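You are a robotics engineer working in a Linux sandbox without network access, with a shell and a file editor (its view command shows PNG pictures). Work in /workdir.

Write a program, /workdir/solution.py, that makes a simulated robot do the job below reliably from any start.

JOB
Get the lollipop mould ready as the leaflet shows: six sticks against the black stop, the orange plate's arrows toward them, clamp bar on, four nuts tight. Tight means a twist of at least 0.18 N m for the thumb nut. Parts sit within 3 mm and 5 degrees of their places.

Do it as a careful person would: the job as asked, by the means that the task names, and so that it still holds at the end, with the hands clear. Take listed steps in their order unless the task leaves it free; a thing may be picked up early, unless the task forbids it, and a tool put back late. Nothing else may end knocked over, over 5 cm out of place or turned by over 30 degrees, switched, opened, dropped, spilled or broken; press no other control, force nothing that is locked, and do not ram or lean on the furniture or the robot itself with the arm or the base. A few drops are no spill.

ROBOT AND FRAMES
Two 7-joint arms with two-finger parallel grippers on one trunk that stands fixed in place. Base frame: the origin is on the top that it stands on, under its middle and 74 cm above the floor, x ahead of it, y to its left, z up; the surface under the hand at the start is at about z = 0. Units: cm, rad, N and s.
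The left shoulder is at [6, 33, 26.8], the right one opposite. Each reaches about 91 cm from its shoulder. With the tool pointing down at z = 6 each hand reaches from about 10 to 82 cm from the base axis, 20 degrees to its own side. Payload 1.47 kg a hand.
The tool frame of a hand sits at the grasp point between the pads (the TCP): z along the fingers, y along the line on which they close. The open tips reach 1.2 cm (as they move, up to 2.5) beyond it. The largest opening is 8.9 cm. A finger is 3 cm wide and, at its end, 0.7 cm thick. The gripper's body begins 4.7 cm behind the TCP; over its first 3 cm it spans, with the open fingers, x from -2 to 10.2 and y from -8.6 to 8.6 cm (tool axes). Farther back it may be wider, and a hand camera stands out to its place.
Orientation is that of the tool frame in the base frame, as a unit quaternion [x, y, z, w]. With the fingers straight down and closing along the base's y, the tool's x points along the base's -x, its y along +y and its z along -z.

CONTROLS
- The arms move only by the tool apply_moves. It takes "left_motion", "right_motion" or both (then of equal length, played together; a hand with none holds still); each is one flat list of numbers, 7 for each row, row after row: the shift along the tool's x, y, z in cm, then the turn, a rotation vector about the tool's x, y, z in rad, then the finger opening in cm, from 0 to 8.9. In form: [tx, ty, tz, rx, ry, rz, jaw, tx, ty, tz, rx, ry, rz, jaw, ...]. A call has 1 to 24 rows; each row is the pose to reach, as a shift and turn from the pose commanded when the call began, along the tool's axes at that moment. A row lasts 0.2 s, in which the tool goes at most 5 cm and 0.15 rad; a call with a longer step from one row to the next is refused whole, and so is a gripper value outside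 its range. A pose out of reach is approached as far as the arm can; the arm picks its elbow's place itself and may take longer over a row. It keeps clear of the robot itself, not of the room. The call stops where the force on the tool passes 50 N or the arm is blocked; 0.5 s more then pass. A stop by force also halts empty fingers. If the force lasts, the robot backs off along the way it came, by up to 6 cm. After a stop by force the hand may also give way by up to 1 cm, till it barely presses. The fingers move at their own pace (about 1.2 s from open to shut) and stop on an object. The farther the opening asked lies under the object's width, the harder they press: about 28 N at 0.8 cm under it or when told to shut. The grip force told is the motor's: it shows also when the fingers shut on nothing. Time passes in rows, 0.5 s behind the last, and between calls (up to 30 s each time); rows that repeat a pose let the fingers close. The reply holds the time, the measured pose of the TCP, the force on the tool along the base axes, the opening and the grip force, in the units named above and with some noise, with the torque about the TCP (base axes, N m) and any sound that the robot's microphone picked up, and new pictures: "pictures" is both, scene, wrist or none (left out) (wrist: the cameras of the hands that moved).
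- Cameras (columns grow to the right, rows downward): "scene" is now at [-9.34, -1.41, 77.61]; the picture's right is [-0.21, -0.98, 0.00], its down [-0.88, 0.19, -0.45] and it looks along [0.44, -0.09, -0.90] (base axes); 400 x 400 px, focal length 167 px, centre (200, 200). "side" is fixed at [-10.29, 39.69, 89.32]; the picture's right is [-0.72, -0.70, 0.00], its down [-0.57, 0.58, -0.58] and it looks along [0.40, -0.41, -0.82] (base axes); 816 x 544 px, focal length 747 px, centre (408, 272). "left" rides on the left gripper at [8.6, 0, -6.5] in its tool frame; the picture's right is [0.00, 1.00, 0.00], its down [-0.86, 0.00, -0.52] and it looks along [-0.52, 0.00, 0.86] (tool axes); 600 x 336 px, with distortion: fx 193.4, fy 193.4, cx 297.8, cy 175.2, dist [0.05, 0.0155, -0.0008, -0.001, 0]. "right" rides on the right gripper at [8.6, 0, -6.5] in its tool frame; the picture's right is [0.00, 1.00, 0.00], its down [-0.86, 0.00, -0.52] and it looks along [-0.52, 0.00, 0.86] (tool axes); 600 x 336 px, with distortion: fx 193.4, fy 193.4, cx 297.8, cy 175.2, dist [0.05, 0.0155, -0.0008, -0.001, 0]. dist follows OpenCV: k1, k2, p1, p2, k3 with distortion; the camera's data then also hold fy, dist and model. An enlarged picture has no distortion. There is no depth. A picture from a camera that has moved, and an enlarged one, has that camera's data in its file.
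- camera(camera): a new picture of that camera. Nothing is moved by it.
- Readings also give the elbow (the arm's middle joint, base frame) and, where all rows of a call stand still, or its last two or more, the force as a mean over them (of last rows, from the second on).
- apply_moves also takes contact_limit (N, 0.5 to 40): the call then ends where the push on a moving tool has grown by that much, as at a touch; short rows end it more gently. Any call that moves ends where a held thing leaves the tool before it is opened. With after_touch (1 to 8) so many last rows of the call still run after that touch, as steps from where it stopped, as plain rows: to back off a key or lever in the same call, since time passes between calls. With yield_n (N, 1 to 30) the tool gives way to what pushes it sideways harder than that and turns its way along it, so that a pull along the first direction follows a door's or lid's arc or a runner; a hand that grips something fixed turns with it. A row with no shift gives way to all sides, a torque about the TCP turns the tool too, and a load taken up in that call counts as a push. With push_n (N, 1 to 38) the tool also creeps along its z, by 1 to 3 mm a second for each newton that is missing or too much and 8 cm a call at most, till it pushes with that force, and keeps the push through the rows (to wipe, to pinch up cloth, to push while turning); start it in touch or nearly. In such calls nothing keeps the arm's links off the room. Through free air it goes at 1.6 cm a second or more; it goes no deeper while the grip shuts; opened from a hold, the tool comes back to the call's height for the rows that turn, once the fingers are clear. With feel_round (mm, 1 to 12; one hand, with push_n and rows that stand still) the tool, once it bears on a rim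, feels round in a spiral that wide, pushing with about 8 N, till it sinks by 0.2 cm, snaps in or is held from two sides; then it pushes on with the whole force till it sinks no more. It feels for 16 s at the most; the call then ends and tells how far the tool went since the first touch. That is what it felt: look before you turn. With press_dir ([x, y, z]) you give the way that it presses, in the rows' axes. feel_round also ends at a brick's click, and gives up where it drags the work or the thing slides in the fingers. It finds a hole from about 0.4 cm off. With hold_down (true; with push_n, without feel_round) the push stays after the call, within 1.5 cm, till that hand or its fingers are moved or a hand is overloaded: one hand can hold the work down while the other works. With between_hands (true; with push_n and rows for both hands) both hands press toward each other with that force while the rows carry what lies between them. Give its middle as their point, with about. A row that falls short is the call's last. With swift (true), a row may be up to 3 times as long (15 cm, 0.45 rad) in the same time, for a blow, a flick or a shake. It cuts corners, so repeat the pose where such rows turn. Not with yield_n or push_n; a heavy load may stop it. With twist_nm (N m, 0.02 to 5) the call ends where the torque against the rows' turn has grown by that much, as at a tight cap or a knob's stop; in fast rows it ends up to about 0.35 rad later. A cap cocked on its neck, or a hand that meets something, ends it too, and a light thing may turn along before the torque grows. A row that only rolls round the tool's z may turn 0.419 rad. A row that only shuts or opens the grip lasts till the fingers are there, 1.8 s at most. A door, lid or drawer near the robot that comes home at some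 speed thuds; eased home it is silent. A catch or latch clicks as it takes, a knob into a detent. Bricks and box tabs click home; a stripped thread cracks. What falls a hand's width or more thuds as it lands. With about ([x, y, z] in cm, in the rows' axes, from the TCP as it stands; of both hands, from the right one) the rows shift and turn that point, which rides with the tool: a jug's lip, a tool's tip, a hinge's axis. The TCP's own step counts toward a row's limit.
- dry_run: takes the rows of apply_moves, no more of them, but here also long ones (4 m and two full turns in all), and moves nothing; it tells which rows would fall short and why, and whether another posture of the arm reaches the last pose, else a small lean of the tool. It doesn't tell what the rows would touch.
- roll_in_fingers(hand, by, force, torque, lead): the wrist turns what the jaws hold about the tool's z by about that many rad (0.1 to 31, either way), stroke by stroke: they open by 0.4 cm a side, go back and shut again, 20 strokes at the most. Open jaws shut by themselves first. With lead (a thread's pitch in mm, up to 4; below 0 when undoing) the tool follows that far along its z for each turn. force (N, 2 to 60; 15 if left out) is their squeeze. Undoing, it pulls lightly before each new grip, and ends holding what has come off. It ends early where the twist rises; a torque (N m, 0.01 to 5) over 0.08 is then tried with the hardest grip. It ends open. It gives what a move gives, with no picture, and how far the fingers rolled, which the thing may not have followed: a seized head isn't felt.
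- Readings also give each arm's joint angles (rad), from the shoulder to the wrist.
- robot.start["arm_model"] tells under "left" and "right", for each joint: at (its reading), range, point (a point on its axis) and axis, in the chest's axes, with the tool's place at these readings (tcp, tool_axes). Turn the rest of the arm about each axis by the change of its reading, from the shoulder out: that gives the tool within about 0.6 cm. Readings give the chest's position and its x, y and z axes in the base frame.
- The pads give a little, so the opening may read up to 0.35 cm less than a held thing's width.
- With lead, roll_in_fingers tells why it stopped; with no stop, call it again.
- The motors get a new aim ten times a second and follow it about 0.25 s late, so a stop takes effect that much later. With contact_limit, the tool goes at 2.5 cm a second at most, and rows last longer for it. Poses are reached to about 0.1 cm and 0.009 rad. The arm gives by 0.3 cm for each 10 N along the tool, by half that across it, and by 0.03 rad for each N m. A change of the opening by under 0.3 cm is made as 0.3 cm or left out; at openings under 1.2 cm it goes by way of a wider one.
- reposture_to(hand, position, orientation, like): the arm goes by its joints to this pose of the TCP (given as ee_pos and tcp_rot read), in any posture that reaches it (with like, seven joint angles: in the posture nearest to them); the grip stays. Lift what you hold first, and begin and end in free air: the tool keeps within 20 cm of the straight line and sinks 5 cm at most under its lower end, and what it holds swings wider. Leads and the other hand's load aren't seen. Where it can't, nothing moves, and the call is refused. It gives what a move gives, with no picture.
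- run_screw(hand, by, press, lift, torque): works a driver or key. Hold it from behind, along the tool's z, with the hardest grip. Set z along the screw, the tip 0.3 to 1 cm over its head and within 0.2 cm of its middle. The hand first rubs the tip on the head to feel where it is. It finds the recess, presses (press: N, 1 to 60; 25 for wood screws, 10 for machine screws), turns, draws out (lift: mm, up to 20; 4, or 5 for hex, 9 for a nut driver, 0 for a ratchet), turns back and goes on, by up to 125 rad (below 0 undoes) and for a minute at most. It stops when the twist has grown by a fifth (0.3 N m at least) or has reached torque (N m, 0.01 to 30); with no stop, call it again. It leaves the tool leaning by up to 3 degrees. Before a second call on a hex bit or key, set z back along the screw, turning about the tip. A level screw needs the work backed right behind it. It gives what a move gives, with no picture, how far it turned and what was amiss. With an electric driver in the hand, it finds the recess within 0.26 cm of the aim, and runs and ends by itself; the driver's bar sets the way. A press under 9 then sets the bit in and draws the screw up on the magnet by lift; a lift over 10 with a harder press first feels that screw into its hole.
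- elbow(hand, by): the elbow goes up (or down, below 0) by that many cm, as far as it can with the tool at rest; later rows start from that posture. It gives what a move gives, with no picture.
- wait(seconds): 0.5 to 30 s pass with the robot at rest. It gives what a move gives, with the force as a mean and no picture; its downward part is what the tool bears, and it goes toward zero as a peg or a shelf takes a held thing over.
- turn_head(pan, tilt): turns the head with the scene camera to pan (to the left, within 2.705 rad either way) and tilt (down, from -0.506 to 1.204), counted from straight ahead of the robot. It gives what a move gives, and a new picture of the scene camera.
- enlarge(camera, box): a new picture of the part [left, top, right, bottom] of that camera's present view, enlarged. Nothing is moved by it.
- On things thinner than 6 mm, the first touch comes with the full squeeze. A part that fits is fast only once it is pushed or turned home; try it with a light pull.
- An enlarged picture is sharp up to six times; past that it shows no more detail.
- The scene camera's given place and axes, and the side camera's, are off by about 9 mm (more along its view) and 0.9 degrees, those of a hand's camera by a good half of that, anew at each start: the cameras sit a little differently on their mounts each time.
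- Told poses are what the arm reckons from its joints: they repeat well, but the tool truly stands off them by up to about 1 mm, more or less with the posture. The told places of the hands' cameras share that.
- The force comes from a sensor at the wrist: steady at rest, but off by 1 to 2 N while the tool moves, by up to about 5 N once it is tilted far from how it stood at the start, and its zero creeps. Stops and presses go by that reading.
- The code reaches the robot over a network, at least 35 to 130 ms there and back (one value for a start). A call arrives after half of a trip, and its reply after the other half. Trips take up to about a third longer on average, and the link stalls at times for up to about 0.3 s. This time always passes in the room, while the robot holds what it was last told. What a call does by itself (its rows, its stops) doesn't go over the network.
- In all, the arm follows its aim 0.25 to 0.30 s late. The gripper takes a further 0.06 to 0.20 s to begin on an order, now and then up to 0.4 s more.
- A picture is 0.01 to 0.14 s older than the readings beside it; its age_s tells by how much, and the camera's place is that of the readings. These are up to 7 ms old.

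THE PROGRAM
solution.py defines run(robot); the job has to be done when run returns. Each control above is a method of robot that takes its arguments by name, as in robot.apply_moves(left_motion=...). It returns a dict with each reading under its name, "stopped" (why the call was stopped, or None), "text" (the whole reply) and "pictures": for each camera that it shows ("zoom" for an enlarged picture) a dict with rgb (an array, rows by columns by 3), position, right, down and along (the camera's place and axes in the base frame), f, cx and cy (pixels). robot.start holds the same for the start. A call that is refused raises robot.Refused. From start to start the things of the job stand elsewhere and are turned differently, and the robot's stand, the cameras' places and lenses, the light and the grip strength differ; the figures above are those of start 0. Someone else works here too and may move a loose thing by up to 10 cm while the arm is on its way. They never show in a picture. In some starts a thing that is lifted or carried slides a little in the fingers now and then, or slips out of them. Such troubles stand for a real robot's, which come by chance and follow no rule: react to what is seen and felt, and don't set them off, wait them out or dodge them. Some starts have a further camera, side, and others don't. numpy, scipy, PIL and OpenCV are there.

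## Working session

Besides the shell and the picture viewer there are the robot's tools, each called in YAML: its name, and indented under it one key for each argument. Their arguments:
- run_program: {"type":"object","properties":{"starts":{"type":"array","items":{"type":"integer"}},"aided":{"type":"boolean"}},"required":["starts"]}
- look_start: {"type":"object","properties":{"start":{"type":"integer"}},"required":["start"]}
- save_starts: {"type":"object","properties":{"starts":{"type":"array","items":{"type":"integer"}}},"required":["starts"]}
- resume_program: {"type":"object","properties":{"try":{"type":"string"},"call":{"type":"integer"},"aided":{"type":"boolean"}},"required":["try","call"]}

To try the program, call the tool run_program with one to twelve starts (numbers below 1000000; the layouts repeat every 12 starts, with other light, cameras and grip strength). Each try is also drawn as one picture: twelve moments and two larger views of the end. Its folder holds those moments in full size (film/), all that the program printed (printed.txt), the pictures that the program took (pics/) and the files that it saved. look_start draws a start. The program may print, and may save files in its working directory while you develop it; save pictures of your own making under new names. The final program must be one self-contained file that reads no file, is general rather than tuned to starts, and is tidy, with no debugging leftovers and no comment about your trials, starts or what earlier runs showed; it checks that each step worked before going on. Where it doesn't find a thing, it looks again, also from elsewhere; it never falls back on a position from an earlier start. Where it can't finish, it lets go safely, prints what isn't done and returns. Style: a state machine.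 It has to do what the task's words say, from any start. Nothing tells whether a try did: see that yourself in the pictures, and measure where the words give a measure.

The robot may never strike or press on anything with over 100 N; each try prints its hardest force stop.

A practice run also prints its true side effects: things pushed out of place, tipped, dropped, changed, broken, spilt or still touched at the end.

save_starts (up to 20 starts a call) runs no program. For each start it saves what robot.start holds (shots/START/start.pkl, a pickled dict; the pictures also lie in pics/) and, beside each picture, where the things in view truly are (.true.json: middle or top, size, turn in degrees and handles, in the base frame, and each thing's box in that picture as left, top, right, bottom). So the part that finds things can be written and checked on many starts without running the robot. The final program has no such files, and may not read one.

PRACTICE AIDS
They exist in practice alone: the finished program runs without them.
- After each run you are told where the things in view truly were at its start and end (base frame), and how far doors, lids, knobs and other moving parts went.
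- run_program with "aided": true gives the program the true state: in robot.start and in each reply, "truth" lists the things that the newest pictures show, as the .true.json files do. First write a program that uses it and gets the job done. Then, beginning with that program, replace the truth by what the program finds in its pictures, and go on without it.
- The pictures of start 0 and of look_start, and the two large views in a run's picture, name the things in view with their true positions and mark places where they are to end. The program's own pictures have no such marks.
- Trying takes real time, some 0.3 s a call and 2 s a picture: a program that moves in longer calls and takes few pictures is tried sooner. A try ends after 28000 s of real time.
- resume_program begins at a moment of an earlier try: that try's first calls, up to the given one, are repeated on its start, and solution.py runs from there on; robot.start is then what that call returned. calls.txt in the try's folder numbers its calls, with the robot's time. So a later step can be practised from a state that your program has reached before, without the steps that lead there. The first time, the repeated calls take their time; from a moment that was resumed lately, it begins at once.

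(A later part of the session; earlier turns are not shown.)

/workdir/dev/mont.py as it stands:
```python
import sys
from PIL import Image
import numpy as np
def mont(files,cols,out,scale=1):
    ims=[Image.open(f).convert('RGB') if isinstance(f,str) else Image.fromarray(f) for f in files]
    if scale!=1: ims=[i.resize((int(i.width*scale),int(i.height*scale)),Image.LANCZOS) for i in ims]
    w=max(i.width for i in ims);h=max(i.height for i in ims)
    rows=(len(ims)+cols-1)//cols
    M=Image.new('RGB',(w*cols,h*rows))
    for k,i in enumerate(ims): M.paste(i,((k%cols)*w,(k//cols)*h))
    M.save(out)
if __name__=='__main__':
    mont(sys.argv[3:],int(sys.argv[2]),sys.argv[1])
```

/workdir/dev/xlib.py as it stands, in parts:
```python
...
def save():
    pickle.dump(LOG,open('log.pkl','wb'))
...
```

View /workdir/dev/m1.png

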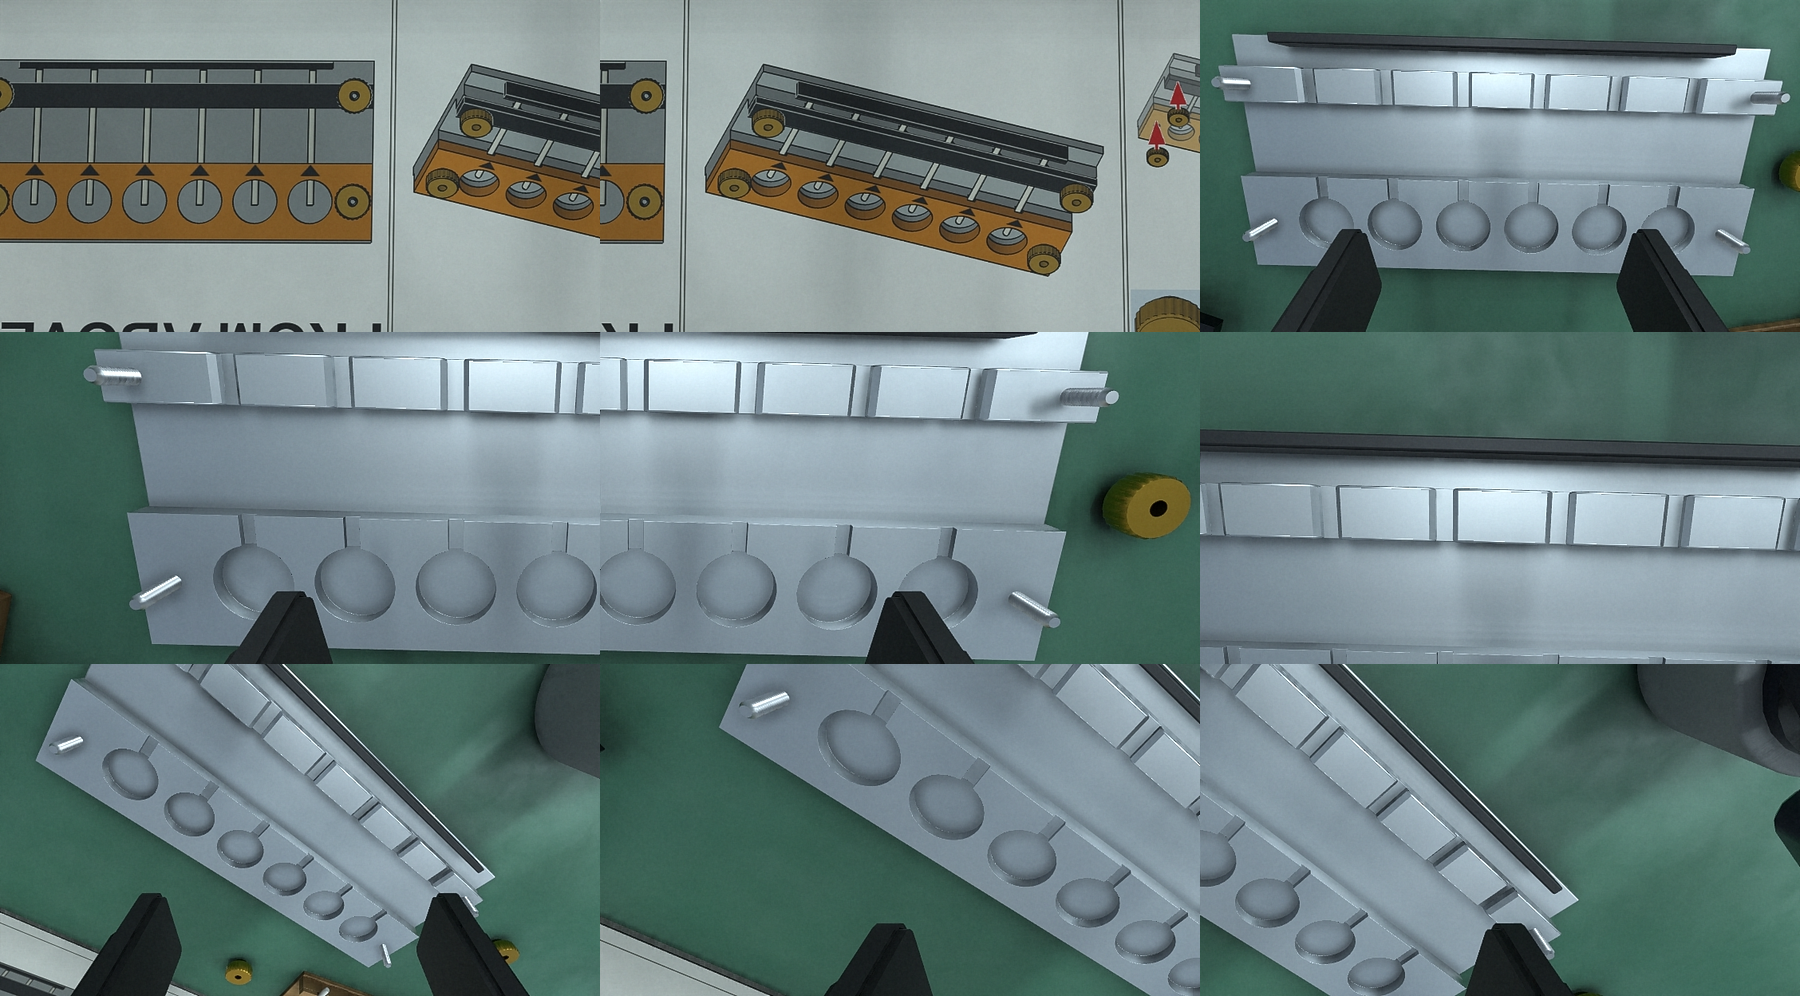

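View /workdir/dev/m2.png

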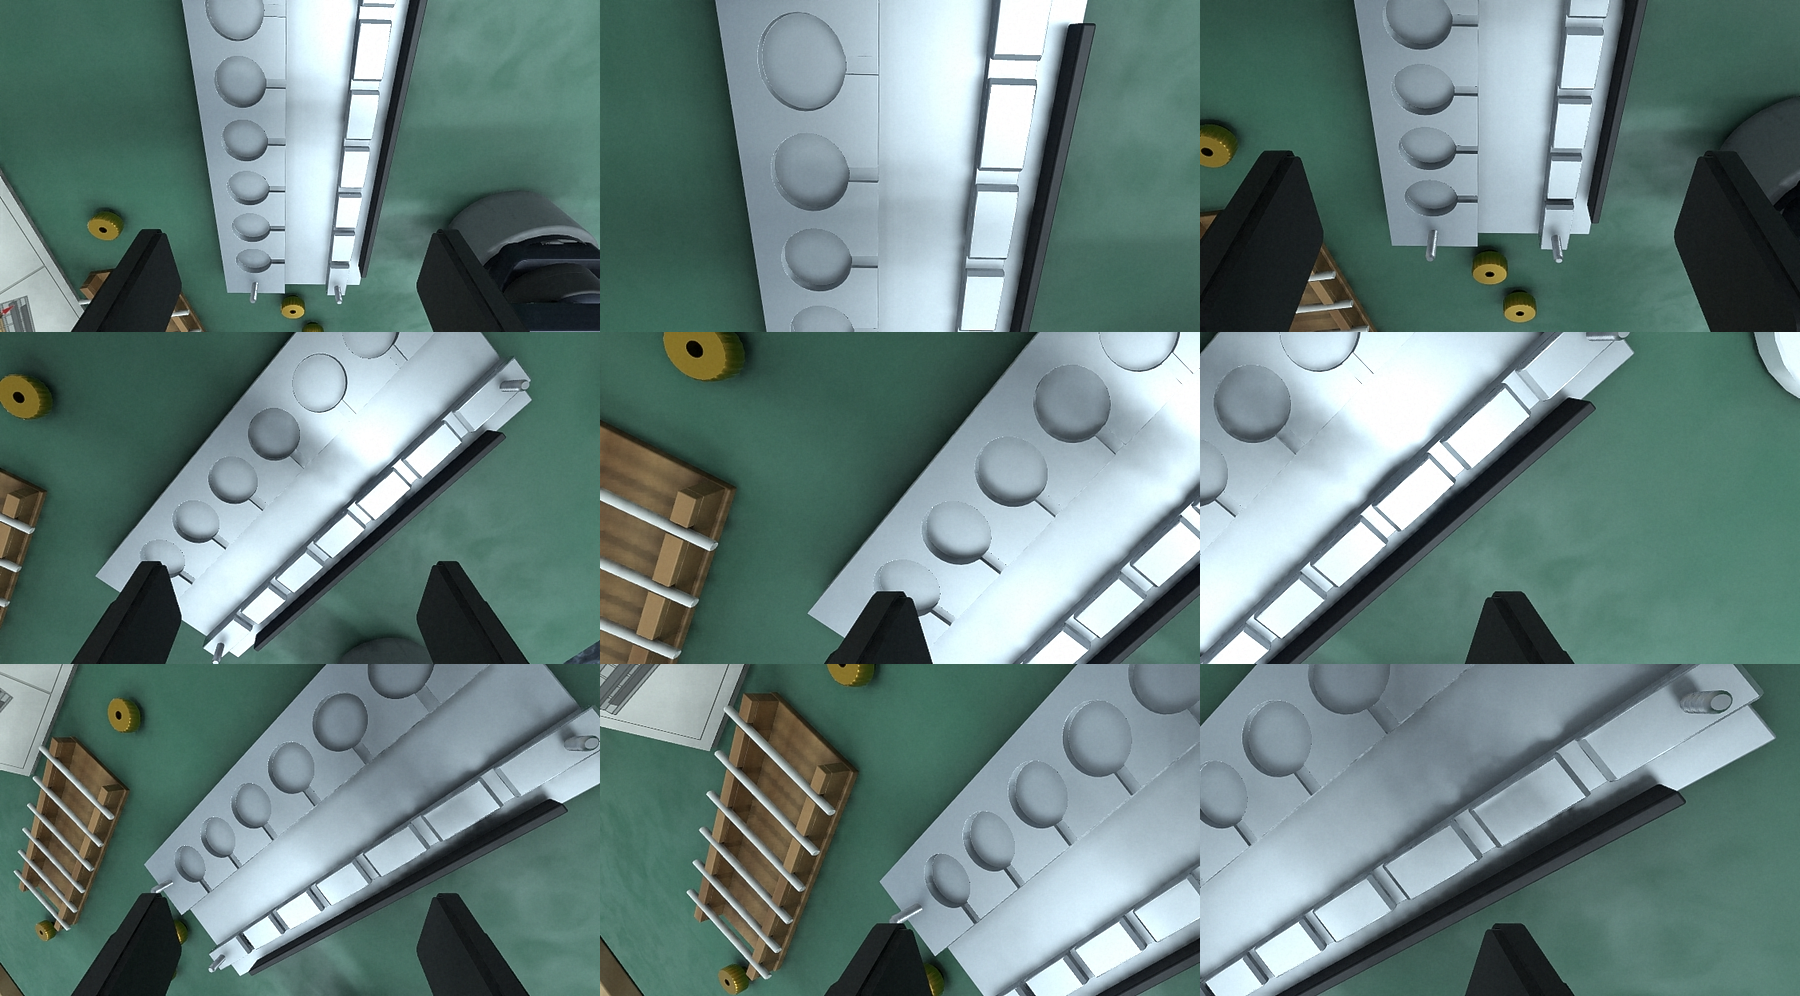

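View /workdir/dev/m3.png

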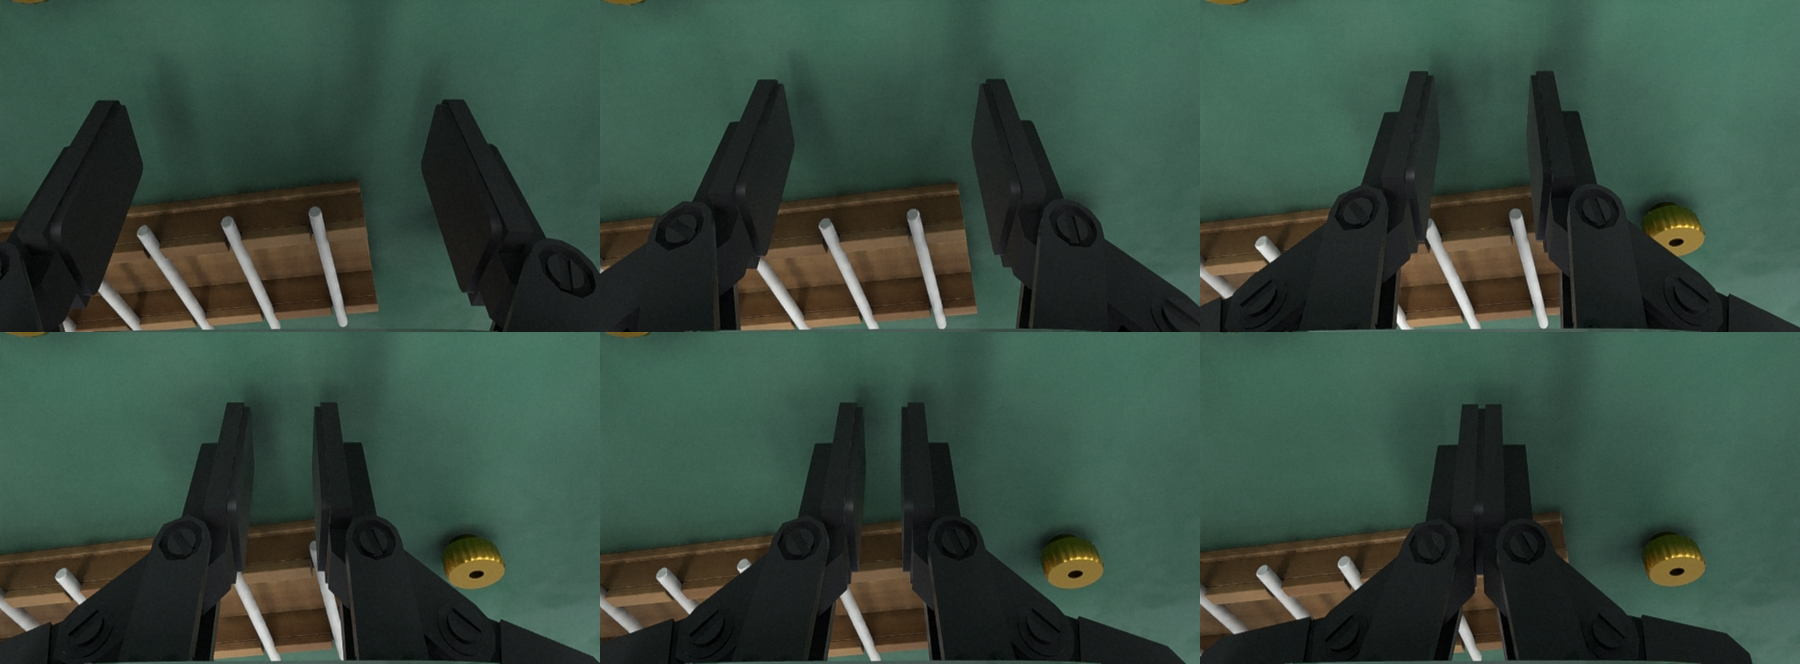

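```bash
cd /workdir && cat > dev/ortho.py <<'E'
import pickle, numpy as np, cv2, sys
from PIL import Image
from scipy.spatial.transform import Rotation as Rot
log=pickle.load(open('runs/003_start0/log.pkl','rb'))
for e in log[:50:5]:
    p=e['pic'];h=e['hand'];R=Rot.from_quat(e['rep'][h+'_tcp_rot']);t=np.array(e['rep'][h+'_ee_pos'])
    print(h,np.round(R.inv().apply(p['position']-t),3),np.round(R.inv().apply(p['along']),4),np.round(R.inv().apply(p['right']),4),p['f'],p['cx'],p['cy'],e['box'])
for s in range(6):
    d=pickle.load(open(f'shots/{s}/start.pkl','rb'))
    for h in('left','right'):
        p=d['pictures'][h];R=Rot.from_quat(d[h+'_tcp_rot']);t=np.array(d[h+'_ee_pos'])
        print(s,h,np.round(R.inv().apply(p['position']-t),3),np.round(R.inv().apply(p['along']),4),np.round(R.inv().apply(p['right']),4),p['f'],p['cx'],p['cy'],p['dist'],p['rgb'].shape)
    print(d['pictures']['scene']['f'],d['pictures']['scene']['position'])
base=[e for e in log if e['tag']=='base']
for k in (0,1,2):
    Image.fromarray(cv2.resize(base[k]['pic']['rgb'],None,fx=3,fy=3,interpolation=cv2.INTER_CUBIC)).save(f'dev/b{k}.png')
E
python3 dev/ortho.py
```

```text
right [ 8.758  0.071 -6.493] [-5.161e-01 -5.000e-04  8.564e-01] [-5.e-04  1.e+00  3.e-04] 760.3 541.2 273.6 [175, 105, 295, 190]
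right [ 8.698  0.075 -6.422] [-5.160e-01 -2.000e-04  8.566e-01] [-5.e-04  1.e+00 -2.e-04] 438.7 294.9 298.2 [200, 40, 400, 190]
right [ 8.626  0.13  -6.426] [-0.5158 -0.0016  0.8567] [-0.001   1.      0.0013] 438.7 294.9 298.2 [200, 40, 400, 190]
right [ 8.58   0.153 -6.519] [-0.5161 -0.0011  0.8565] [4.0e-04 1.0e+00 1.5e-03] 438.7 294.9 298.2 [200, 40, 400, 190]
right [ 8.436  0.102 -6.481] [-0.5137 -0.0039  0.8579] [-8.0000e-04  1.0001e+00  4.2000e-03] 438.7 294.9 298.2 [200, 40, 400, 190]
right [ 8.491  0.056 -6.456] [-5.163e-01 -2.000e-04  8.564e-01] [1.000e-04 9.999e-01 3.000e-04] 438.7 294.9 298.2 [200, 40, 400, 190]
right [ 8.529  0.066 -6.47 ] [-0.5198  0.0011  0.8543] [-5.0e-04  1.0e+00 -1.7e-03] 438.7 294.9 298.2 [200, 40, 400, 190]
right [ 8.5    0.027 -6.484] [-0.514   0.0024  0.8578] [-5.0e-04  1.0e+00 -3.1e-03] 438.7 294.9 298.2 [200, 40, 400, 190]
right [ 8.496  0.044 -6.473] [-5.160e-01  6.000e-04  8.565e-01] [-5.e-04  1.e+00 -1.e-03] 438.7 294.9 298.2 [200, 40, 400, 190]
left [ 8.634 -0.09  -6.514] [-5.151e-01  6.000e-04  8.571e-01] [ 9.e-04  1.e+00 -2.e-04] 395.4 295.2 14.6 [150, 168, 450, 336]
0 left [ 8.64 -0.1  -6.49] [-5.163e-01 -2.000e-04  8.564e-01] [-5.e-04  1.e+00 -1.e-04] 193.4 297.8 175.2 [ 0.05    0.0155 -0.0008 -0.001   0.    ] (336, 600, 3)
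0 right [ 8.72   0.033 -6.45 ] [-5.167e-01 -5.000e-04  8.561e-01] [-1.e-04  1.e+00  4.e-04] 193.4 297.8 175.2 [ 0.05    0.0155 -0.0008 -0.001   0.    ] (336, 600, 3)
166.6 [-9.34 -1.41 77.61]
1 left [ 8.69  -0.088 -6.47 ] [-5.169e-01 -6.000e-04  8.560e-01] [-8.e-04  1.e+00  1.e-04] 193.4 297.8 175.2 [ 0.05    0.0155 -0.0008 -0.001   0.    ] (336, 600, 3)
1 right [ 8.7   0.09 -6.46] [-5.17e-01 -8.00e-04  8.56e-01] [-1.e-04  1.e+00  1.e-03] 193.4 297.8 175.2 [ 0.05    0.0155 -0.0008 -0.001   0.    ] (336, 600, 3)
203.0 [-9.98 -1.59 77.15]
2 left [ 8.627 -0.137 -6.487] [-0.5156  0.0014  0.8568] [ 1.3e-03  1.0e+00 -9.0e-04] 193.4 297.8 175.2 [ 0.05    0.0155 -0.0008 -0.001   0.    ] (336, 600, 3)
2 right [ 8.74   0.043 -6.42 ] [-0.5163  0.0021  0.8563] [ 0.0018  1.     -0.0014] 193.4 297.8 175.2 [ 0.05    0.0155 -0.0008 -0.001   0.    ] (336, 600, 3)
182.1 [-8.86 -1.39 78.02]
3 left [ 8.74 -0.02 -6.48] [-5.159e-01  6.000e-04  8.567e-01] [-7.0e-04  1.0e+00 -1.2e-03] 193.4 297.8 175.2 [ 0.05    0.0155 -0.0008 -0.001   0.    ] (336, 600, 3)
3 right [ 8.62   0.113 -6.47 ] [-5.160e-01 -7.000e-04  8.566e-01] [-4.e-04  1.e+00  6.e-04] 193.4 297.8 175.2 [ 0.05    0.0155 -0.0008 -0.001   0.    ] (336, 600, 3)
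207.0 [-10.23  -1.86  77.03]
4 left [ 8.888 -0.137 -6.317] [-0.5166 -0.0009  0.8562] [-8.e-04  1.e+00  6.e-04] 193.4 297.8 175.2 [ 0.05    0.0155 -0.0008 -0.001   0.    ] (336, 600, 3)
4 right [ 8.77  0.04 -6.44] [-5.165e-01 -4.000e-04  8.563e-01] [-4.e-04  1.e+00  3.e-04] 193.4 297.8 175.2 [ 0.05    0.0155 -0.0008 -0.001   0.    ] (336, 600, 3)
161.5 [-9.7  -2.19 77.49]
5 left [ 8.687  0.11  -6.457] [-5.167e-01 -3.000e-04  8.562e-01] [5.e-04 1.e+00 7.e-04] 193.4 297.8 175.2 [ 0.05    0.0155 -0.0008 -0.001   0.    ] (336, 600, 3)
5 right [ 8.51  0.   -6.43] [-5.166e-01 -1.000e-04  8.562e-01] [2.e-04 1.e+00 2.e-04] 193.4 297.8 175.2 [ 0.05    0.0155 -0.0008 -0.001   0.    ] (336, 600, 3)
171.4 [-9.34 -1.3  77.58]
```

View /workdir/dev/b1.png

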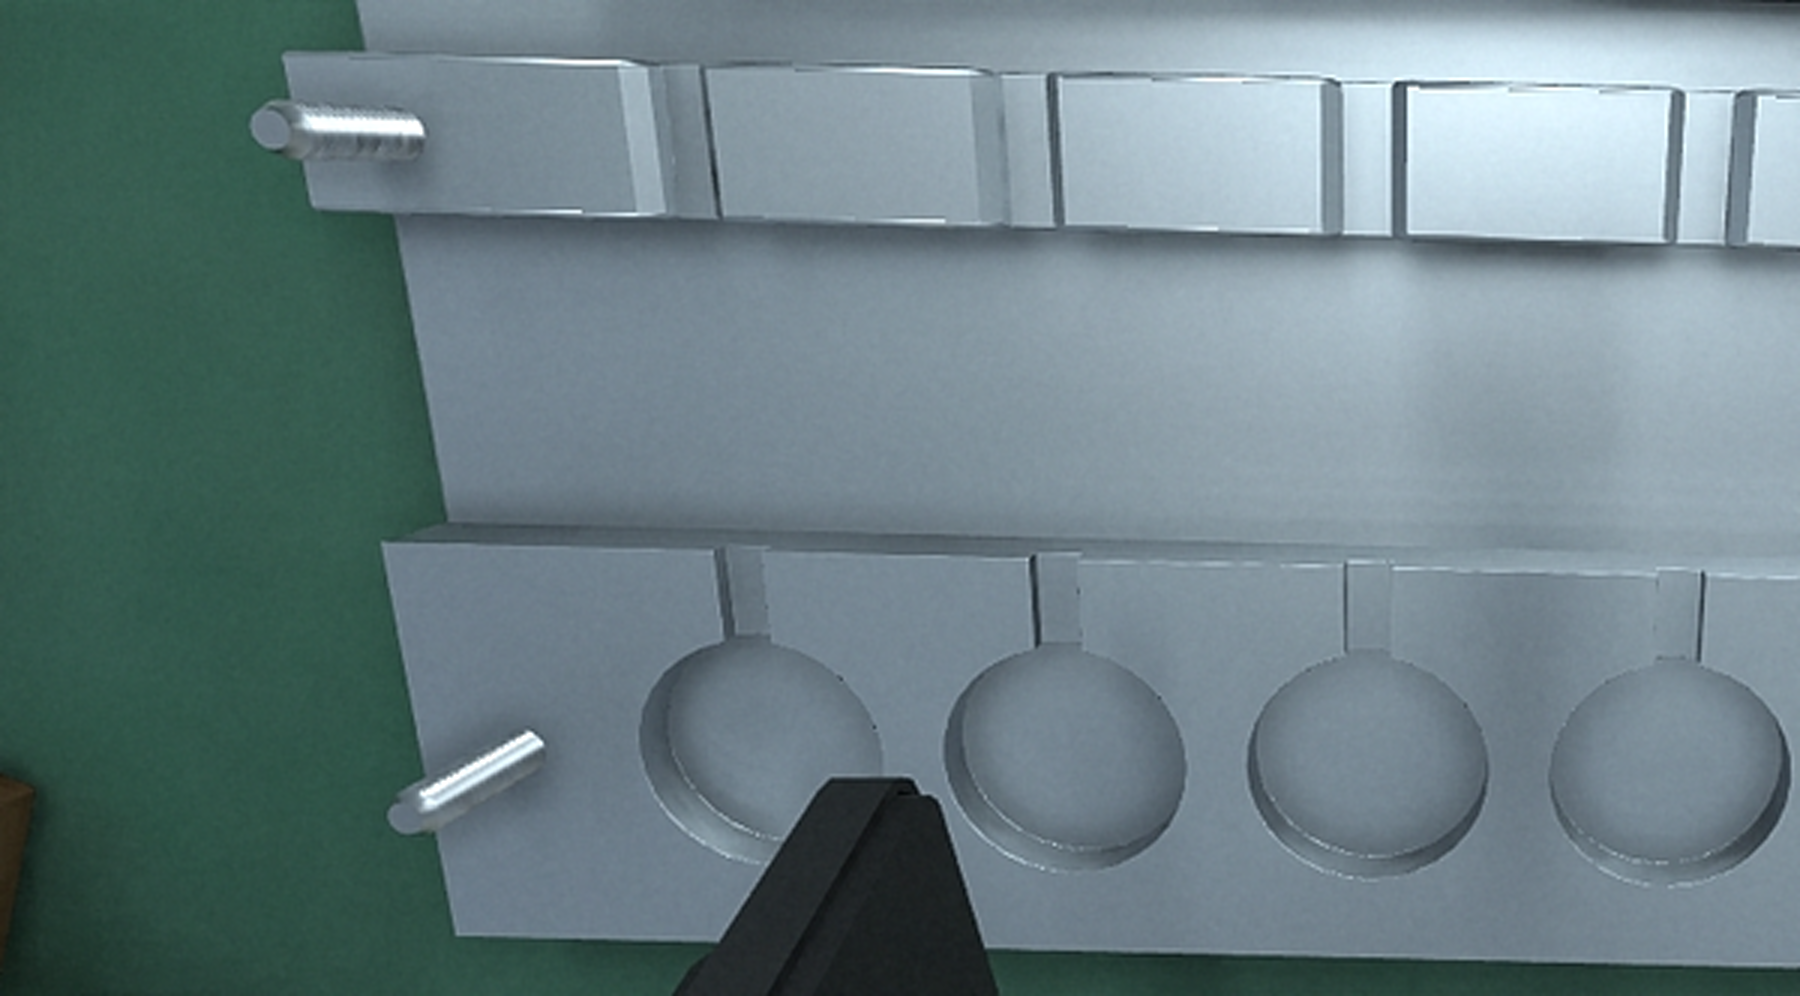

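```bash
cd /workdir && cat > dev/fit0.py <<'E'
import pickle, numpy as np, cv2, sys
from PIL import Image
from scipy.spatial.transform import Rotation as Rot
from scipy.optimize import least_squares
log=pickle.load(open('runs/003_start0/log.pkl','rb'))
base=[e for e in log if e['tag']=='base']
# hand-picked points (montage pixel coordinates within the tile)
pts={
 'blk_far_R':{0:(1258-1200,264),1:(455/3,935/3),5:(37,760-664),6:(719-600,727-664)},
 'blk_near_R':{0:(1242-1200,176),1:(383/3,542/3),5:(71,679-664)},
 'blk_far_L':{0:(1734-1200,276),10:(227,292),14:(1392-1200,245),15:(96,576-332),16:(808-600,613-332),30:(144,864-664),31:(880-600,882-664)},
 'blk_near_L':{0:(1754-1200,188),2:(1066-600,531-332),10:(285,293),14:(1478-1200,246)},
 'slab_near_R':{0:(1232-1200,34),15:(531,398-332),17:(1634-1200,351-332),32:(1775-1200,738-664)},
 'slab_near_L':{0:(1771-1200,49),5:(495,877-664),7:(1578-1200,900-664)},
 'studnR':{0:(1217-1200,82),1:(271/3,128/3),15:(522,384-332),30:(592,743-664),32:(1722-1200,700-664)},
 'studnL':{0:(1785-1200,98),2:(1112-600,397-332),14:(1559-1200,259),10:(339,300)},
 'studfR':{0:(1247-1200,237),1:(405/3,818/3),5:(52,747-664),6:(744-600,711-664)},
 'studfL':{0:(1746-1200,249),2:(1054-600,622-332),14:(1431-1200,257),10:(253,300)},
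 'combRn':{1:(283/3,52/3),15:(514,358-332),0:(1218-1200,66)},
 'combRf':{1:(313/3,208/3),0:(1224-1200,101)},
 'stopRtop':{0:(1268-1200,33),15:(505,436-332),17:(1594-1200,407-332),32:(1685-1200,797-664),13:(1094-600,25)},
}
names=list(pts)
def cam(p,x):
    Rc=np.array([p['right'],p['down'],p['along']]).T
    return p['position']+Rc@x[:3], Rc@Rot.from_rotvec(x[3:6]).as_matrix()
def res(x):
    r=[]
    for i,n in enumerate(names):
        P=x[6+3*i:9+3*i]
        for k,uv in pts[n].items():
            p=base[k]['pic'];c,Rc=cam(p,x);q=(P-c)@Rc
            r+=[p['f']*q[0]/q[2]+p['cx']-uv[0],p['f']*q[1]/q[2]+p['cy']-uv[1]]
    return np.r_[r,x[:3]/0.5,x[3:6]/0.01]
x=np.r_[np.zeros(6),np.tile([18,-8,2],len(names))]
s=least_squares(res,x,loss='soft_l1');x=s.x
print(x[:6],np.round(s.fun,1))
Rm=Rot.from_euler('z',np.radians(-1))
for i,n in enumerate(names): print(n,np.round(Rm.inv().apply(x[6+3*i:9+3*i]-[18.7,-8.5,0]),2))
E
python3 dev/fit0.py
```

```text
[-1.37729397e-01  1.38335525e-01  8.86118865e-01  9.12643300e-04
  6.95034184e-04  5.15969168e-03] [-0.3  0.1  0.3 -0.2 -1.2  0.1  0.4  0.  -0.6 -0.   0.2  0.5  0.6 -0.4
 -0.2 -0.5  0.4  0.1  0.3 -0.1 -0.5 -0.2  0.3  0.2 -0.1  0.2 -1.  -0.8
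  0.2  0.3  0.   0.1  0.1 -0.3  0.4 -0.2 -0.3  0.1  0.4  1.3 -1.   0.8
  0.3 -1.1  0.2 -0.3 -0.4  0.1 -0.1 -0.1 -0.5  0.2  0.8 -0.1  2.4  0.2
  0.3 -1.  -0.3  0.3  0.2 -0.3 -0.2  0.  -0.3 -0.3 -0.   1.3 -0.7  1.
  0.2  0.2  0.6  0.9  0.2 -2.1 -0.   0.4 -0.1 -0.6 -0.5  0.2  0.   0.4
  0.1  0.6 18.7  0.1  0.7 -0.4 -0.   0.3  0.  -0.5 -0.4 -0.2  0.   0.2
 -0.  -0.5 -0.4  2.9 -0.8 -0.8 -0.3  0.3  1.8  0.1  0.1  0.5]
blk_far_R [  6.07 -14.22   1.96]
blk_near_R [  0.67 -14.22   1.85]
blk_far_L [ 6.47 14.17  1.97]
blk_near_L [ 0.92 13.96  2.18]
slab_near_R [ -6.77 -14.06   0.9 ]
slab_near_L [-6.37 14.1   1.14]
studnR [ -4.26 -12.83   3.66]
studnL [-3.91 12.85  3.84]
studfR [  3.47 -12.98   3.65]
studfL [ 3.71 12.78  3.79]
combRn [ -5.26 -15.92  -0.03]
combRf [-3.86 -1.81 15.56]
stopRtop [ -6.6  -11.13   2.32]
```

```bash
cd /workdir && cat > dev/efit.py <<'E'
import pickle, numpy as np, cv2, sys
from PIL import Image
from scipy.spatial.transform import Rotation as Rot
from scipy.optimize import least_squares
from scipy.ndimage import map_coordinates
def seg(a,b,step=0.4,trim=0.12):
    a=np.array(a,float);b=np.array(b,float);L=np.linalg.norm(b-a);t=(b-a)/L
    return a,b,t
def proj(p,c,Rc,P):
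    q=(P-c)@Rc
    return np.c_[p['f']*q[:,0]/q[:,2]+p['cx']-0.5,p['f']*q[:,1]/q[:,2]+p['cy']-0.5],q[:,2]
def line(a,b,n,tag):
    a=np.array(a,float);b=np.array(b,float);s=(np.arange(n)+0.5)/n
    return a+(b-a)*s[:,None],np.tile((b-a)/np.linalg.norm(b-a),(n,1)),[tag]*n
def circle(c,r,n,tag,a0=0,a1=2*np.pi):
    a=a0+(a1-a0)*(np.arange(n)+0.5)/n
    return np.array(c)+r*np.c_[np.cos(a),np.sin(a),0*a],np.c_[-np.sin(a),np.cos(a),0*a],[tag]*n
def cat(L):
    return np.vstack([l[0] for l in L]),np.vstack([l[1] for l in L]),np.array(sum([l[2] for l in L],[]))
def search(img,uv,nrm,rng,sig=0.8):
    g=cv2.GaussianBlur(np.sqrt(img.astype(np.float32)/255),(0,0),sig)
    s=np.arange(-rng-1,rng+1.01,0.5)
    tan=np.c_[-nrm[:,1],nrm[:,0]]
    prof=0
    for k in (-2,-1,0,1,2):
        xy=uv[:,None]+s[None,:,None]*nrm[:,None]+k*tan[:,None]
        prof=prof+np.stack([map_coordinates(g[...,c],[xy[...,1],xy[...,0]],order=1,mode='nearest') for c in range(3)],-1)/5
    d=np.linalg.norm(prof[:,2:]-prof[:,:-2],axis=-1); s=s[1:-1]
    i=np.argmax(d[:,1:-1]*np.exp(-0.5*(s[1:-1]/rng)**2),1)+1
    r=np.arange(len(i));a,b,c=d[r,i-1],d[r,i],d[r,i+1]
    ok=(b>=a)&(b>=c)
    off=s[i]+0.5*np.clip(0.5*(a-c)/np.minimum(a-2*b+c,-1e-9),-1,1)
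    return off,b*ok
E
cat > dev/fit1.py <<'E'
import sys; sys.path.insert(0,'dev')
from efit import *
from mont import mont
log=pickle.load(open('runs/003_start0/log.pkl','rb'))
base=[e for e in log if e['tag']=='base']
G=dict(zs=1.0,zb=1.85,xb0=1.1,xb1=6.7,xc=3.9,rc=1.4,xs0=-6.7,xk0=-4.8,xk1=-3.1,zk=2.2,wk=0.5,xt0=-6.5,xt1=-6.0,zt=2.3,yt=11.2,gw=0.3,sx0=-3.95,sx1=3.9,sy=13.0,sz=3.9,sr=0.18,yk=14.5,ys=14.5)
def model(g):
    L=[]
    H=14.5
    L+=[line([g['xb1'],-H,g['zb']],[g['xb1'],H,g['zb']],50,'bfar'),line([g['xs0'],-g['ys'],g['zs']],[g['xs0'],g['ys'],g['zs']],50,'snear')]
    for s in(-1,1):
        L+=[line([g['xb0'],s*H,g['zb']],[g['xb1'],s*H,g['zb']],16,'bend'),line([g['xk1']+.6,s*g['ys'],g['zs']],[g['xb0']-.6,s*g['ys'],g['zs']],10,'send'),line([g['xs0'],s*g['ys'],g['zs']],[g['xk0']-.5,s*g['ys'],g['zs']],5,'send'),
            line([g['xk0'],s*g['yk'],g['zk']],[g['xk1'],s*g['yk'],g['zk']],6,'kend'),line([g['xt0'],s*g['yt'],g['zt']],[g['xt1'],s*g['yt'],g['zt']],3,'tend')]
        L+=[circle([g['sx0'],s*g['sy'],g['sz']],g['sr'],12,'stud'),circle([g['sx1'],s*g['sy'],g['sz']],g['sr'],12,'stud')]
        L+=[line([g[k],s*10,g['zk']],[g[k],s*14.3,g['zk']],8,'klong') for k in('xk0','xk1')]
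        L+=[line([g['xb0'],s*10,g['zb']],[g['xb0'],s*14.3,g['zb']],8,'bnear')]
    L+=[line([g[k],-11,g['zt']],[g[k],11,g['zt']],30,'tlong') for k in('xt0','xt1')]
    for i in range(6):
        y=(i-2.5)*3.6
        L+=[circle([g['xc'],y,g['zb']],g['rc'],24,'cav',-2.7,2.7)]
        for s in(-1,1):
            L+=[line([g['xk0'],y+s*g['wk'],g['zk']],[g['xk1'],y+s*g['wk'],g['zk']],5,'slot'),line([g['xb0'],y+s*g['gw'],g['zb']],[g['xb0']+1.3,y+s*g['gw'],g['zb']],4,'groove')]
        if i<5:
            L+=[line([g[k],y+.7,g['zk']],[g[k],y+2.9,g['zk']],5,'klong') for k in('xk0','xk1')]+[line([g['xb0'],y+.5,g['zb']],[g['xb0'],y+3.1,g['zb']],5,'bnear')]
    return cat(L)
Rm=Rot.from_euler('z',np.radians(-1)).as_matrix();tm=np.array([18.7,-8.5,0])
def cam(p,x):
    Rc=Rm.T@np.array([p['right'],p['down'],p['along']]).T
    return Rm.T@(p['position']-tm)+Rc@x[:3], Rc@Rot.from_rotvec(x[3:6]).as_matrix()
keys=[k for k in G if k not in('xc','zb')]
nv=len(base)//5
x=np.r_[np.tile([0,0,0.3,0,0,0.003],nv),[G[k] for k in keys]]; x0=x.copy()
def gg(x): return {**G,**dict(zip(keys,x[6*nv:]))}
for it,rng in enumerate([14,10,8,6,4,3,2.5,2,2]):
    P,T,tags=model(gg(x));obs=[]
    for k,e in enumerate(base):
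        p=e['pic'];c,Rc=cam(p,x[6*(k//5):]);uv,z=proj(p,c,Rc,P);u2,_=proj(p,c,Rc,P+T*0.01)
        t=u2-uv;t/=np.linalg.norm(t,axis=1)[:,None];n=np.c_[-t[:,1],t[:,0]]
        h,w=p['rgb'].shape[:2];m=(uv[:,0]>5)&(uv[:,0]<w-5)&(uv[:,1]>5)&(uv[:,1]<h-5)
        if it<3: m&=np.isin(tags,['bfar','bend','send','snear','kend','cav'])
        i=np.nonzero(m)[0]
        off,st=search(p['rgb'],uv[i],n[i],rng);ok=st>0.015
        obs.append((i[ok],uv[i][ok]+off[ok,None]*n[i][ok],n[i][ok]))
    def res(x):
        P,T,_=model(gg(x));r=[]
        for k,e in enumerate(base):
            p=e['pic'];c,Rc=cam(p,x[6*(k//5):]);i,q,n=obs[k];uv,z=proj(p,c,Rc,P[i]);r.append(((uv-q)*n).sum(1))
        return np.concatenate(r+[(x[6*nv:]-x0[6*nv:])*(100 if it<2 else 2),(x[:6*nv]-x0[:6*nv])*np.tile([1,1,1,30,30,30],nv)])
    s=least_squares(res,x,loss='cauchy',f_scale=max(0.4,rng/6),max_nfev=8,x_scale='jac');x=s.x
    print(it,np.median(abs(s.fun)))
print({k:round(float(v),3) for k,v in gg(x).items()});print(np.round(x[:6*nv].reshape(-1,6),4))
pickle.dump((x,gg(x)),open('dev/fit1.pkl','wb'))
ims=[]
P,T,tags=model(gg(x))
for k in(1,2,11,13,17,32):
    p=base[k]['pic'];c,Rc=cam(p,x[6*(k//5):]);uv,z=proj(p,c,Rc,P);im=cv2.resize(p['rgb'],None,fx=1.5,fy=1.5,interpolation=cv2.INTER_CUBIC)
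    for u in uv: cv2.circle(im,tuple(np.round(((u+0.5)*1.5-0.5)*8).astype(int).tolist()),8,(255,0,0),-1,cv2.LINE_AA,3)
    ims.append(im)
mont(ims,2,'dev/m1.png')
E
time python3 dev/fit1.py
```

```text
0 1.8384035453770604
1 1.4097756299378292
2 0.6706122349599329
3 1.0388199955847817
4 0.7332211808792592
5 0.3021816708845301
6 0.25708133914208475
7 0.2214001119136796
8 0.2214001119136796
{'zs': 0.288, 'zb': 1.85, 'xb0': 3.229, 'xb1': 6.451, 'xc': 3.9, 'rc': 1.436, 'xs0': -5.299, 'xk0': 1.403, 'xk1': 3.481, 'zk': 1.863, 'wk': 0.283, 'xt0': -6.5, 'xt1': -5.475, 'zt': 2.102, 'yt': 11.2, 'gw': -3.276, 'sx0': -4.113, 'sx1': 69.018, 'sy': -10.97, 'sz': 140.572, 'sr': -164.606, 'yk': 13.346, 'ys': 13.619}
[[-1.6650e-01  8.3540e-01  2.3613e+00  7.5000e-03  1.6000e-03 -8.7000e-03]
 [-5.7280e-01  4.1650e-01  2.7708e+00 -1.6000e-03  1.3000e-03 -8.9000e-03]
 [-1.1025e+00  2.1750e-01  2.5721e+00  9.4000e-03  1.7900e-02  2.6000e-03]
 [-5.4560e-01 -3.4130e-01  2.3828e+00  3.3000e-03 -3.0000e-04 -8.5000e-03]
 [-5.5850e-01 -3.2360e-01  2.3750e+00  3.9000e-03 -3.0000e-04 -8.0000e-03]
 [-6.6500e-01 -7.4000e-02  2.5011e+00  1.3200e-02  4.2000e-03 -4.2000e-03]
 [ 2.7900e-01 -3.6200e-02  2.8813e+00  2.9200e-02 -3.7100e-02 -3.4200e-02]
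 [-6.4280e-01 -1.8980e-01  2.2088e+00  5.8000e-03 -1.5000e-03 -7.1000e-03]]
real	0m10.616s
user	0m15.364s
sys	0m0.127s
```

View /workdir/dev/m1.png

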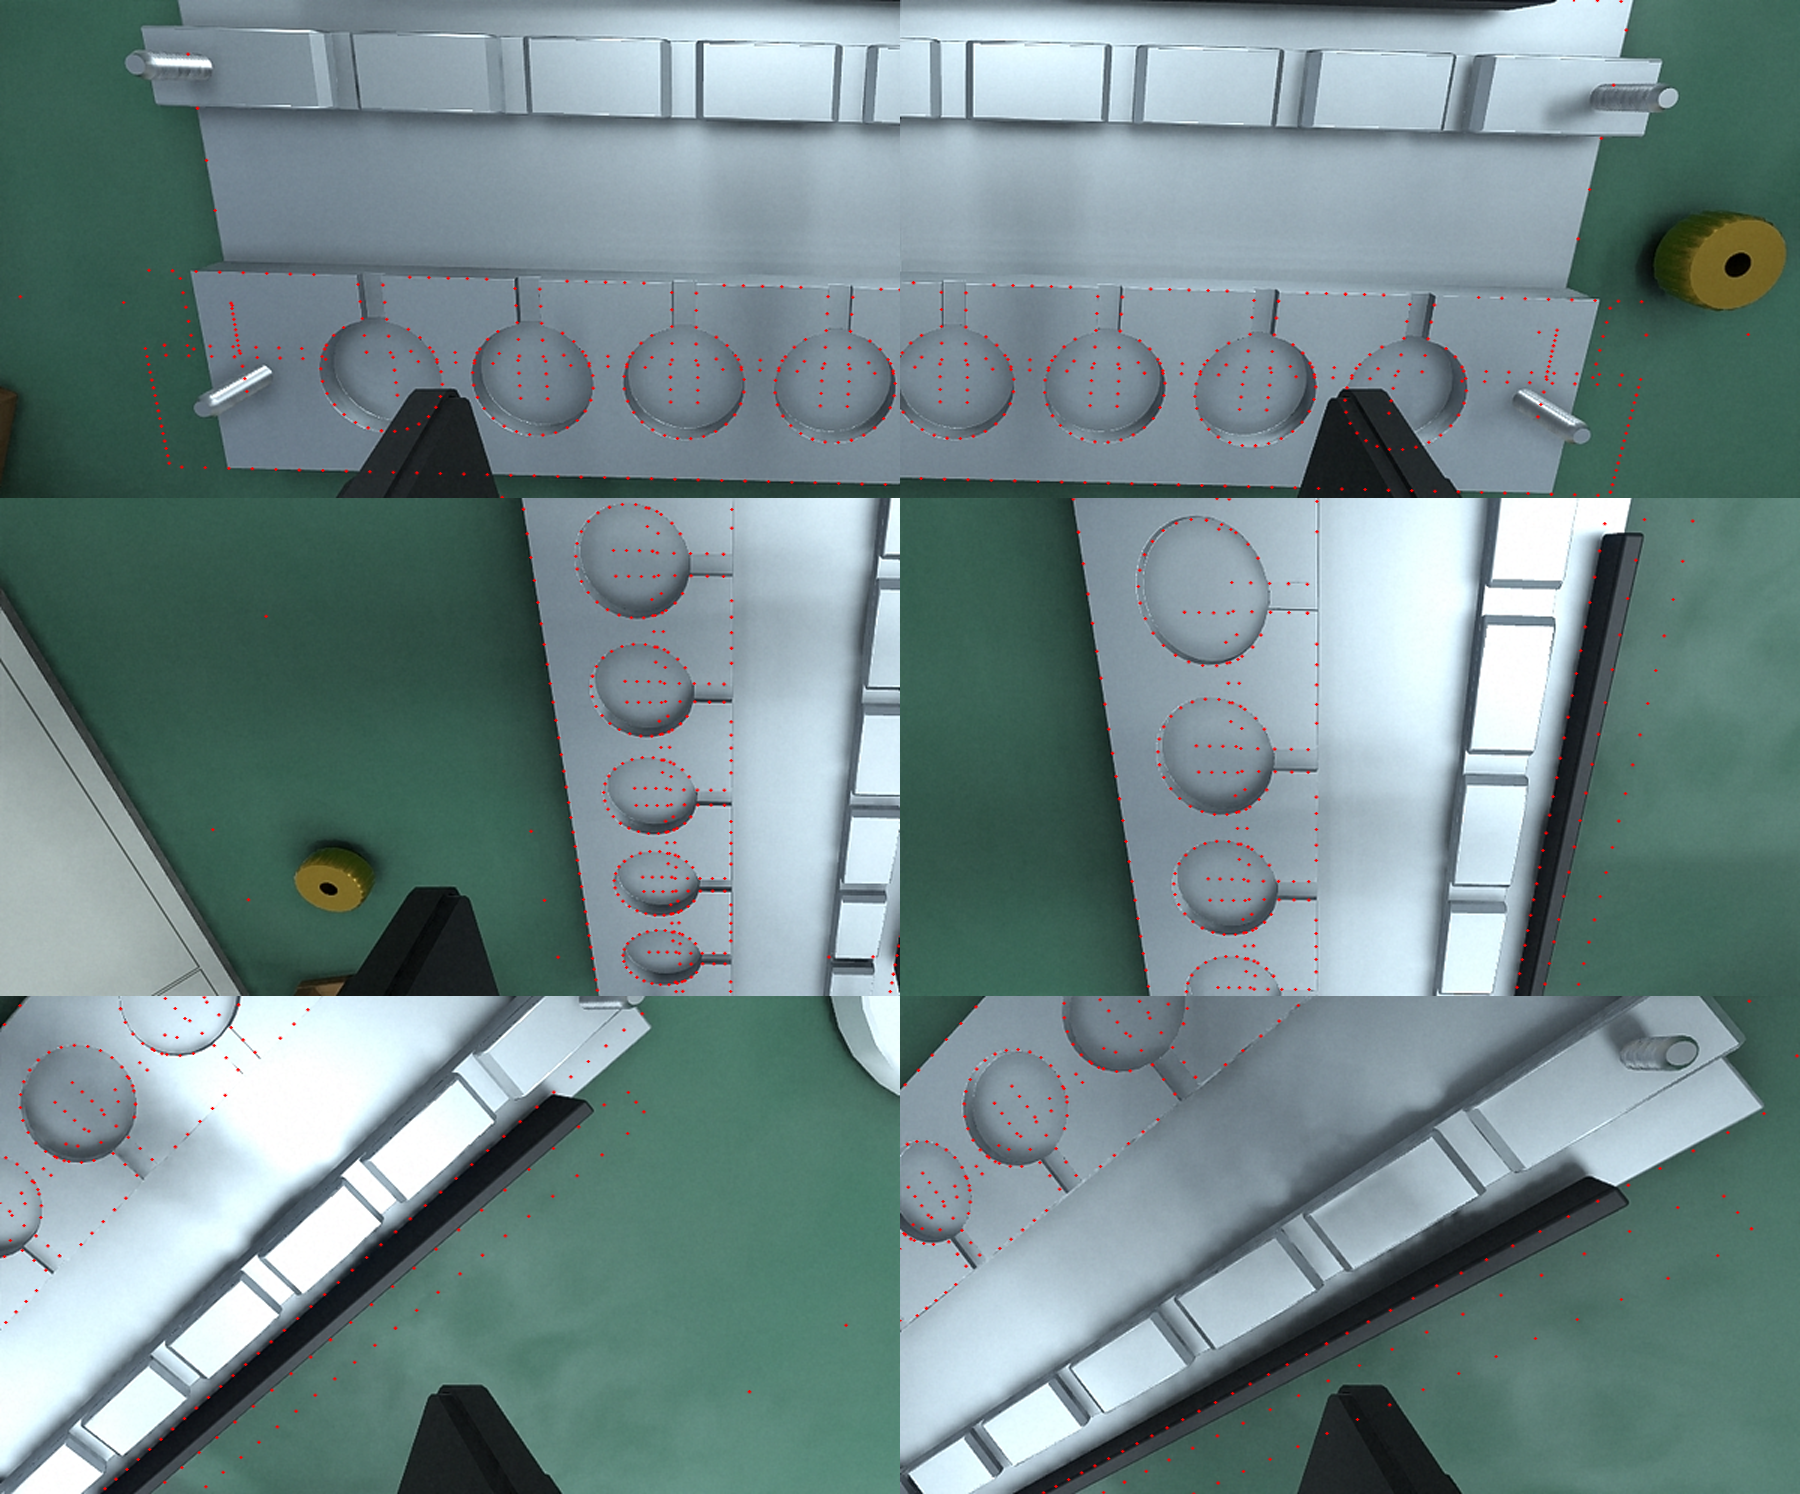

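```bash
cd /workdir && sed -i 's/y=(i-2.5)\*3.6/y=(i-2.5)*g["pitch"]/; s/G=dict(zs=1.0,zb=1.85,xb0=1.1,xb1=6.7,xc=3.9,rc=1.4,xs0=-6.7,xk0=-4.8,xk1=-3.1,zk=2.2,wk=0.5,xt0=-6.5,xt1=-6.0,zt=2.3,yt=11.2,gw=0.3,sx0=-3.95,sx1=3.9,sy=13.0,sz=3.9/G=dict(pitch=4.0,zs=1.0,zb=1.85,xb0=1.1,xb1=6.7,xc=3.9,rc=1.6,xs0=-6.7,xk0=-4.9,xk1=-3.1,zk=2.2,wk=0.55,xt0=-6.6,xt1=-6.2,zt=2.3,yt=11.3,gw=0.33,sx0=-4.0,sx1=3.9,sy=13.1,sz=3.8/; s/y+2.9/y+3.3/; s/y+3.1/y+3.5/; s/s\*10,/s*10.8,/g; s/(100 if it<2 else 2)/(300 if it<3 else 10)/; s/\[14,10,8,6,4,3,2.5,2,2\]/[20,14,8,6,5,4,3,2.5,2,2]/; s/\[0,0,0.3,0,0,0.003\]/[0,0.1,0.5,0,0,0.005]/' dev/fit1.py && time python3 dev/fit1.py
```

```text
0 0.9687803415319666
1 0.35287519157232156
2 0.2312698606119592
3 0.33377781972984044
4 0.22052296123795295
5 0.17544936615559856
6 0.1592306972735285
7 0.1515302320527645
8 0.1439909778502021
9 0.14247397208568235
{'pitch': 3.996, 'zs': 0.906, 'zb': 1.85, 'xb0': 1.126, 'xb1': 6.722, 'xc': 3.9, 'rc': 1.594, 'xs0': -6.461, 'xk0': -4.752, 'xk1': -3.022, 'zk': 2.128, 'wk': 0.494, 'xt0': -6.382, 'xt1': -5.959, 'zt': 2.305, 'yt': 11.472, 'gw': 0.308, 'sx0': -3.886, 'sx1': 3.913, 'sy': 13.089, 'sz': 3.759, 'sr': 0.189, 'yk': 14.299, 'ys': 14.386}
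[[-1.842e-01  3.771e-01  7.028e-01  1.000e-03  2.200e-03 -8.100e-03]
 [-4.000e-01  2.528e-01  7.150e-01  2.500e-03  4.000e-03 -7.100e-03]
 [-4.275e-01  5.670e-02  6.104e-01  2.900e-03  1.100e-03 -8.400e-03]
 [-3.168e-01 -1.012e-01  5.731e-01  2.800e-03  1.600e-03 -7.900e-03]
 [-3.101e-01 -9.400e-02  5.573e-01  3.200e-03  7.000e-04 -8.000e-03]
 [-2.621e-01 -4.970e-02  6.274e-01  4.400e-03 -2.400e-03 -7.500e-03]
 [-2.260e-01 -1.451e-01  6.096e-01  1.600e-03 -2.000e-04 -8.300e-03]
 [-3.122e-01 -2.910e-02  5.124e-01  5.800e-03 -1.100e-03 -7.300e-03]]
real	0m18.288s
user	0m27.110s
sys	0m0.228s
```

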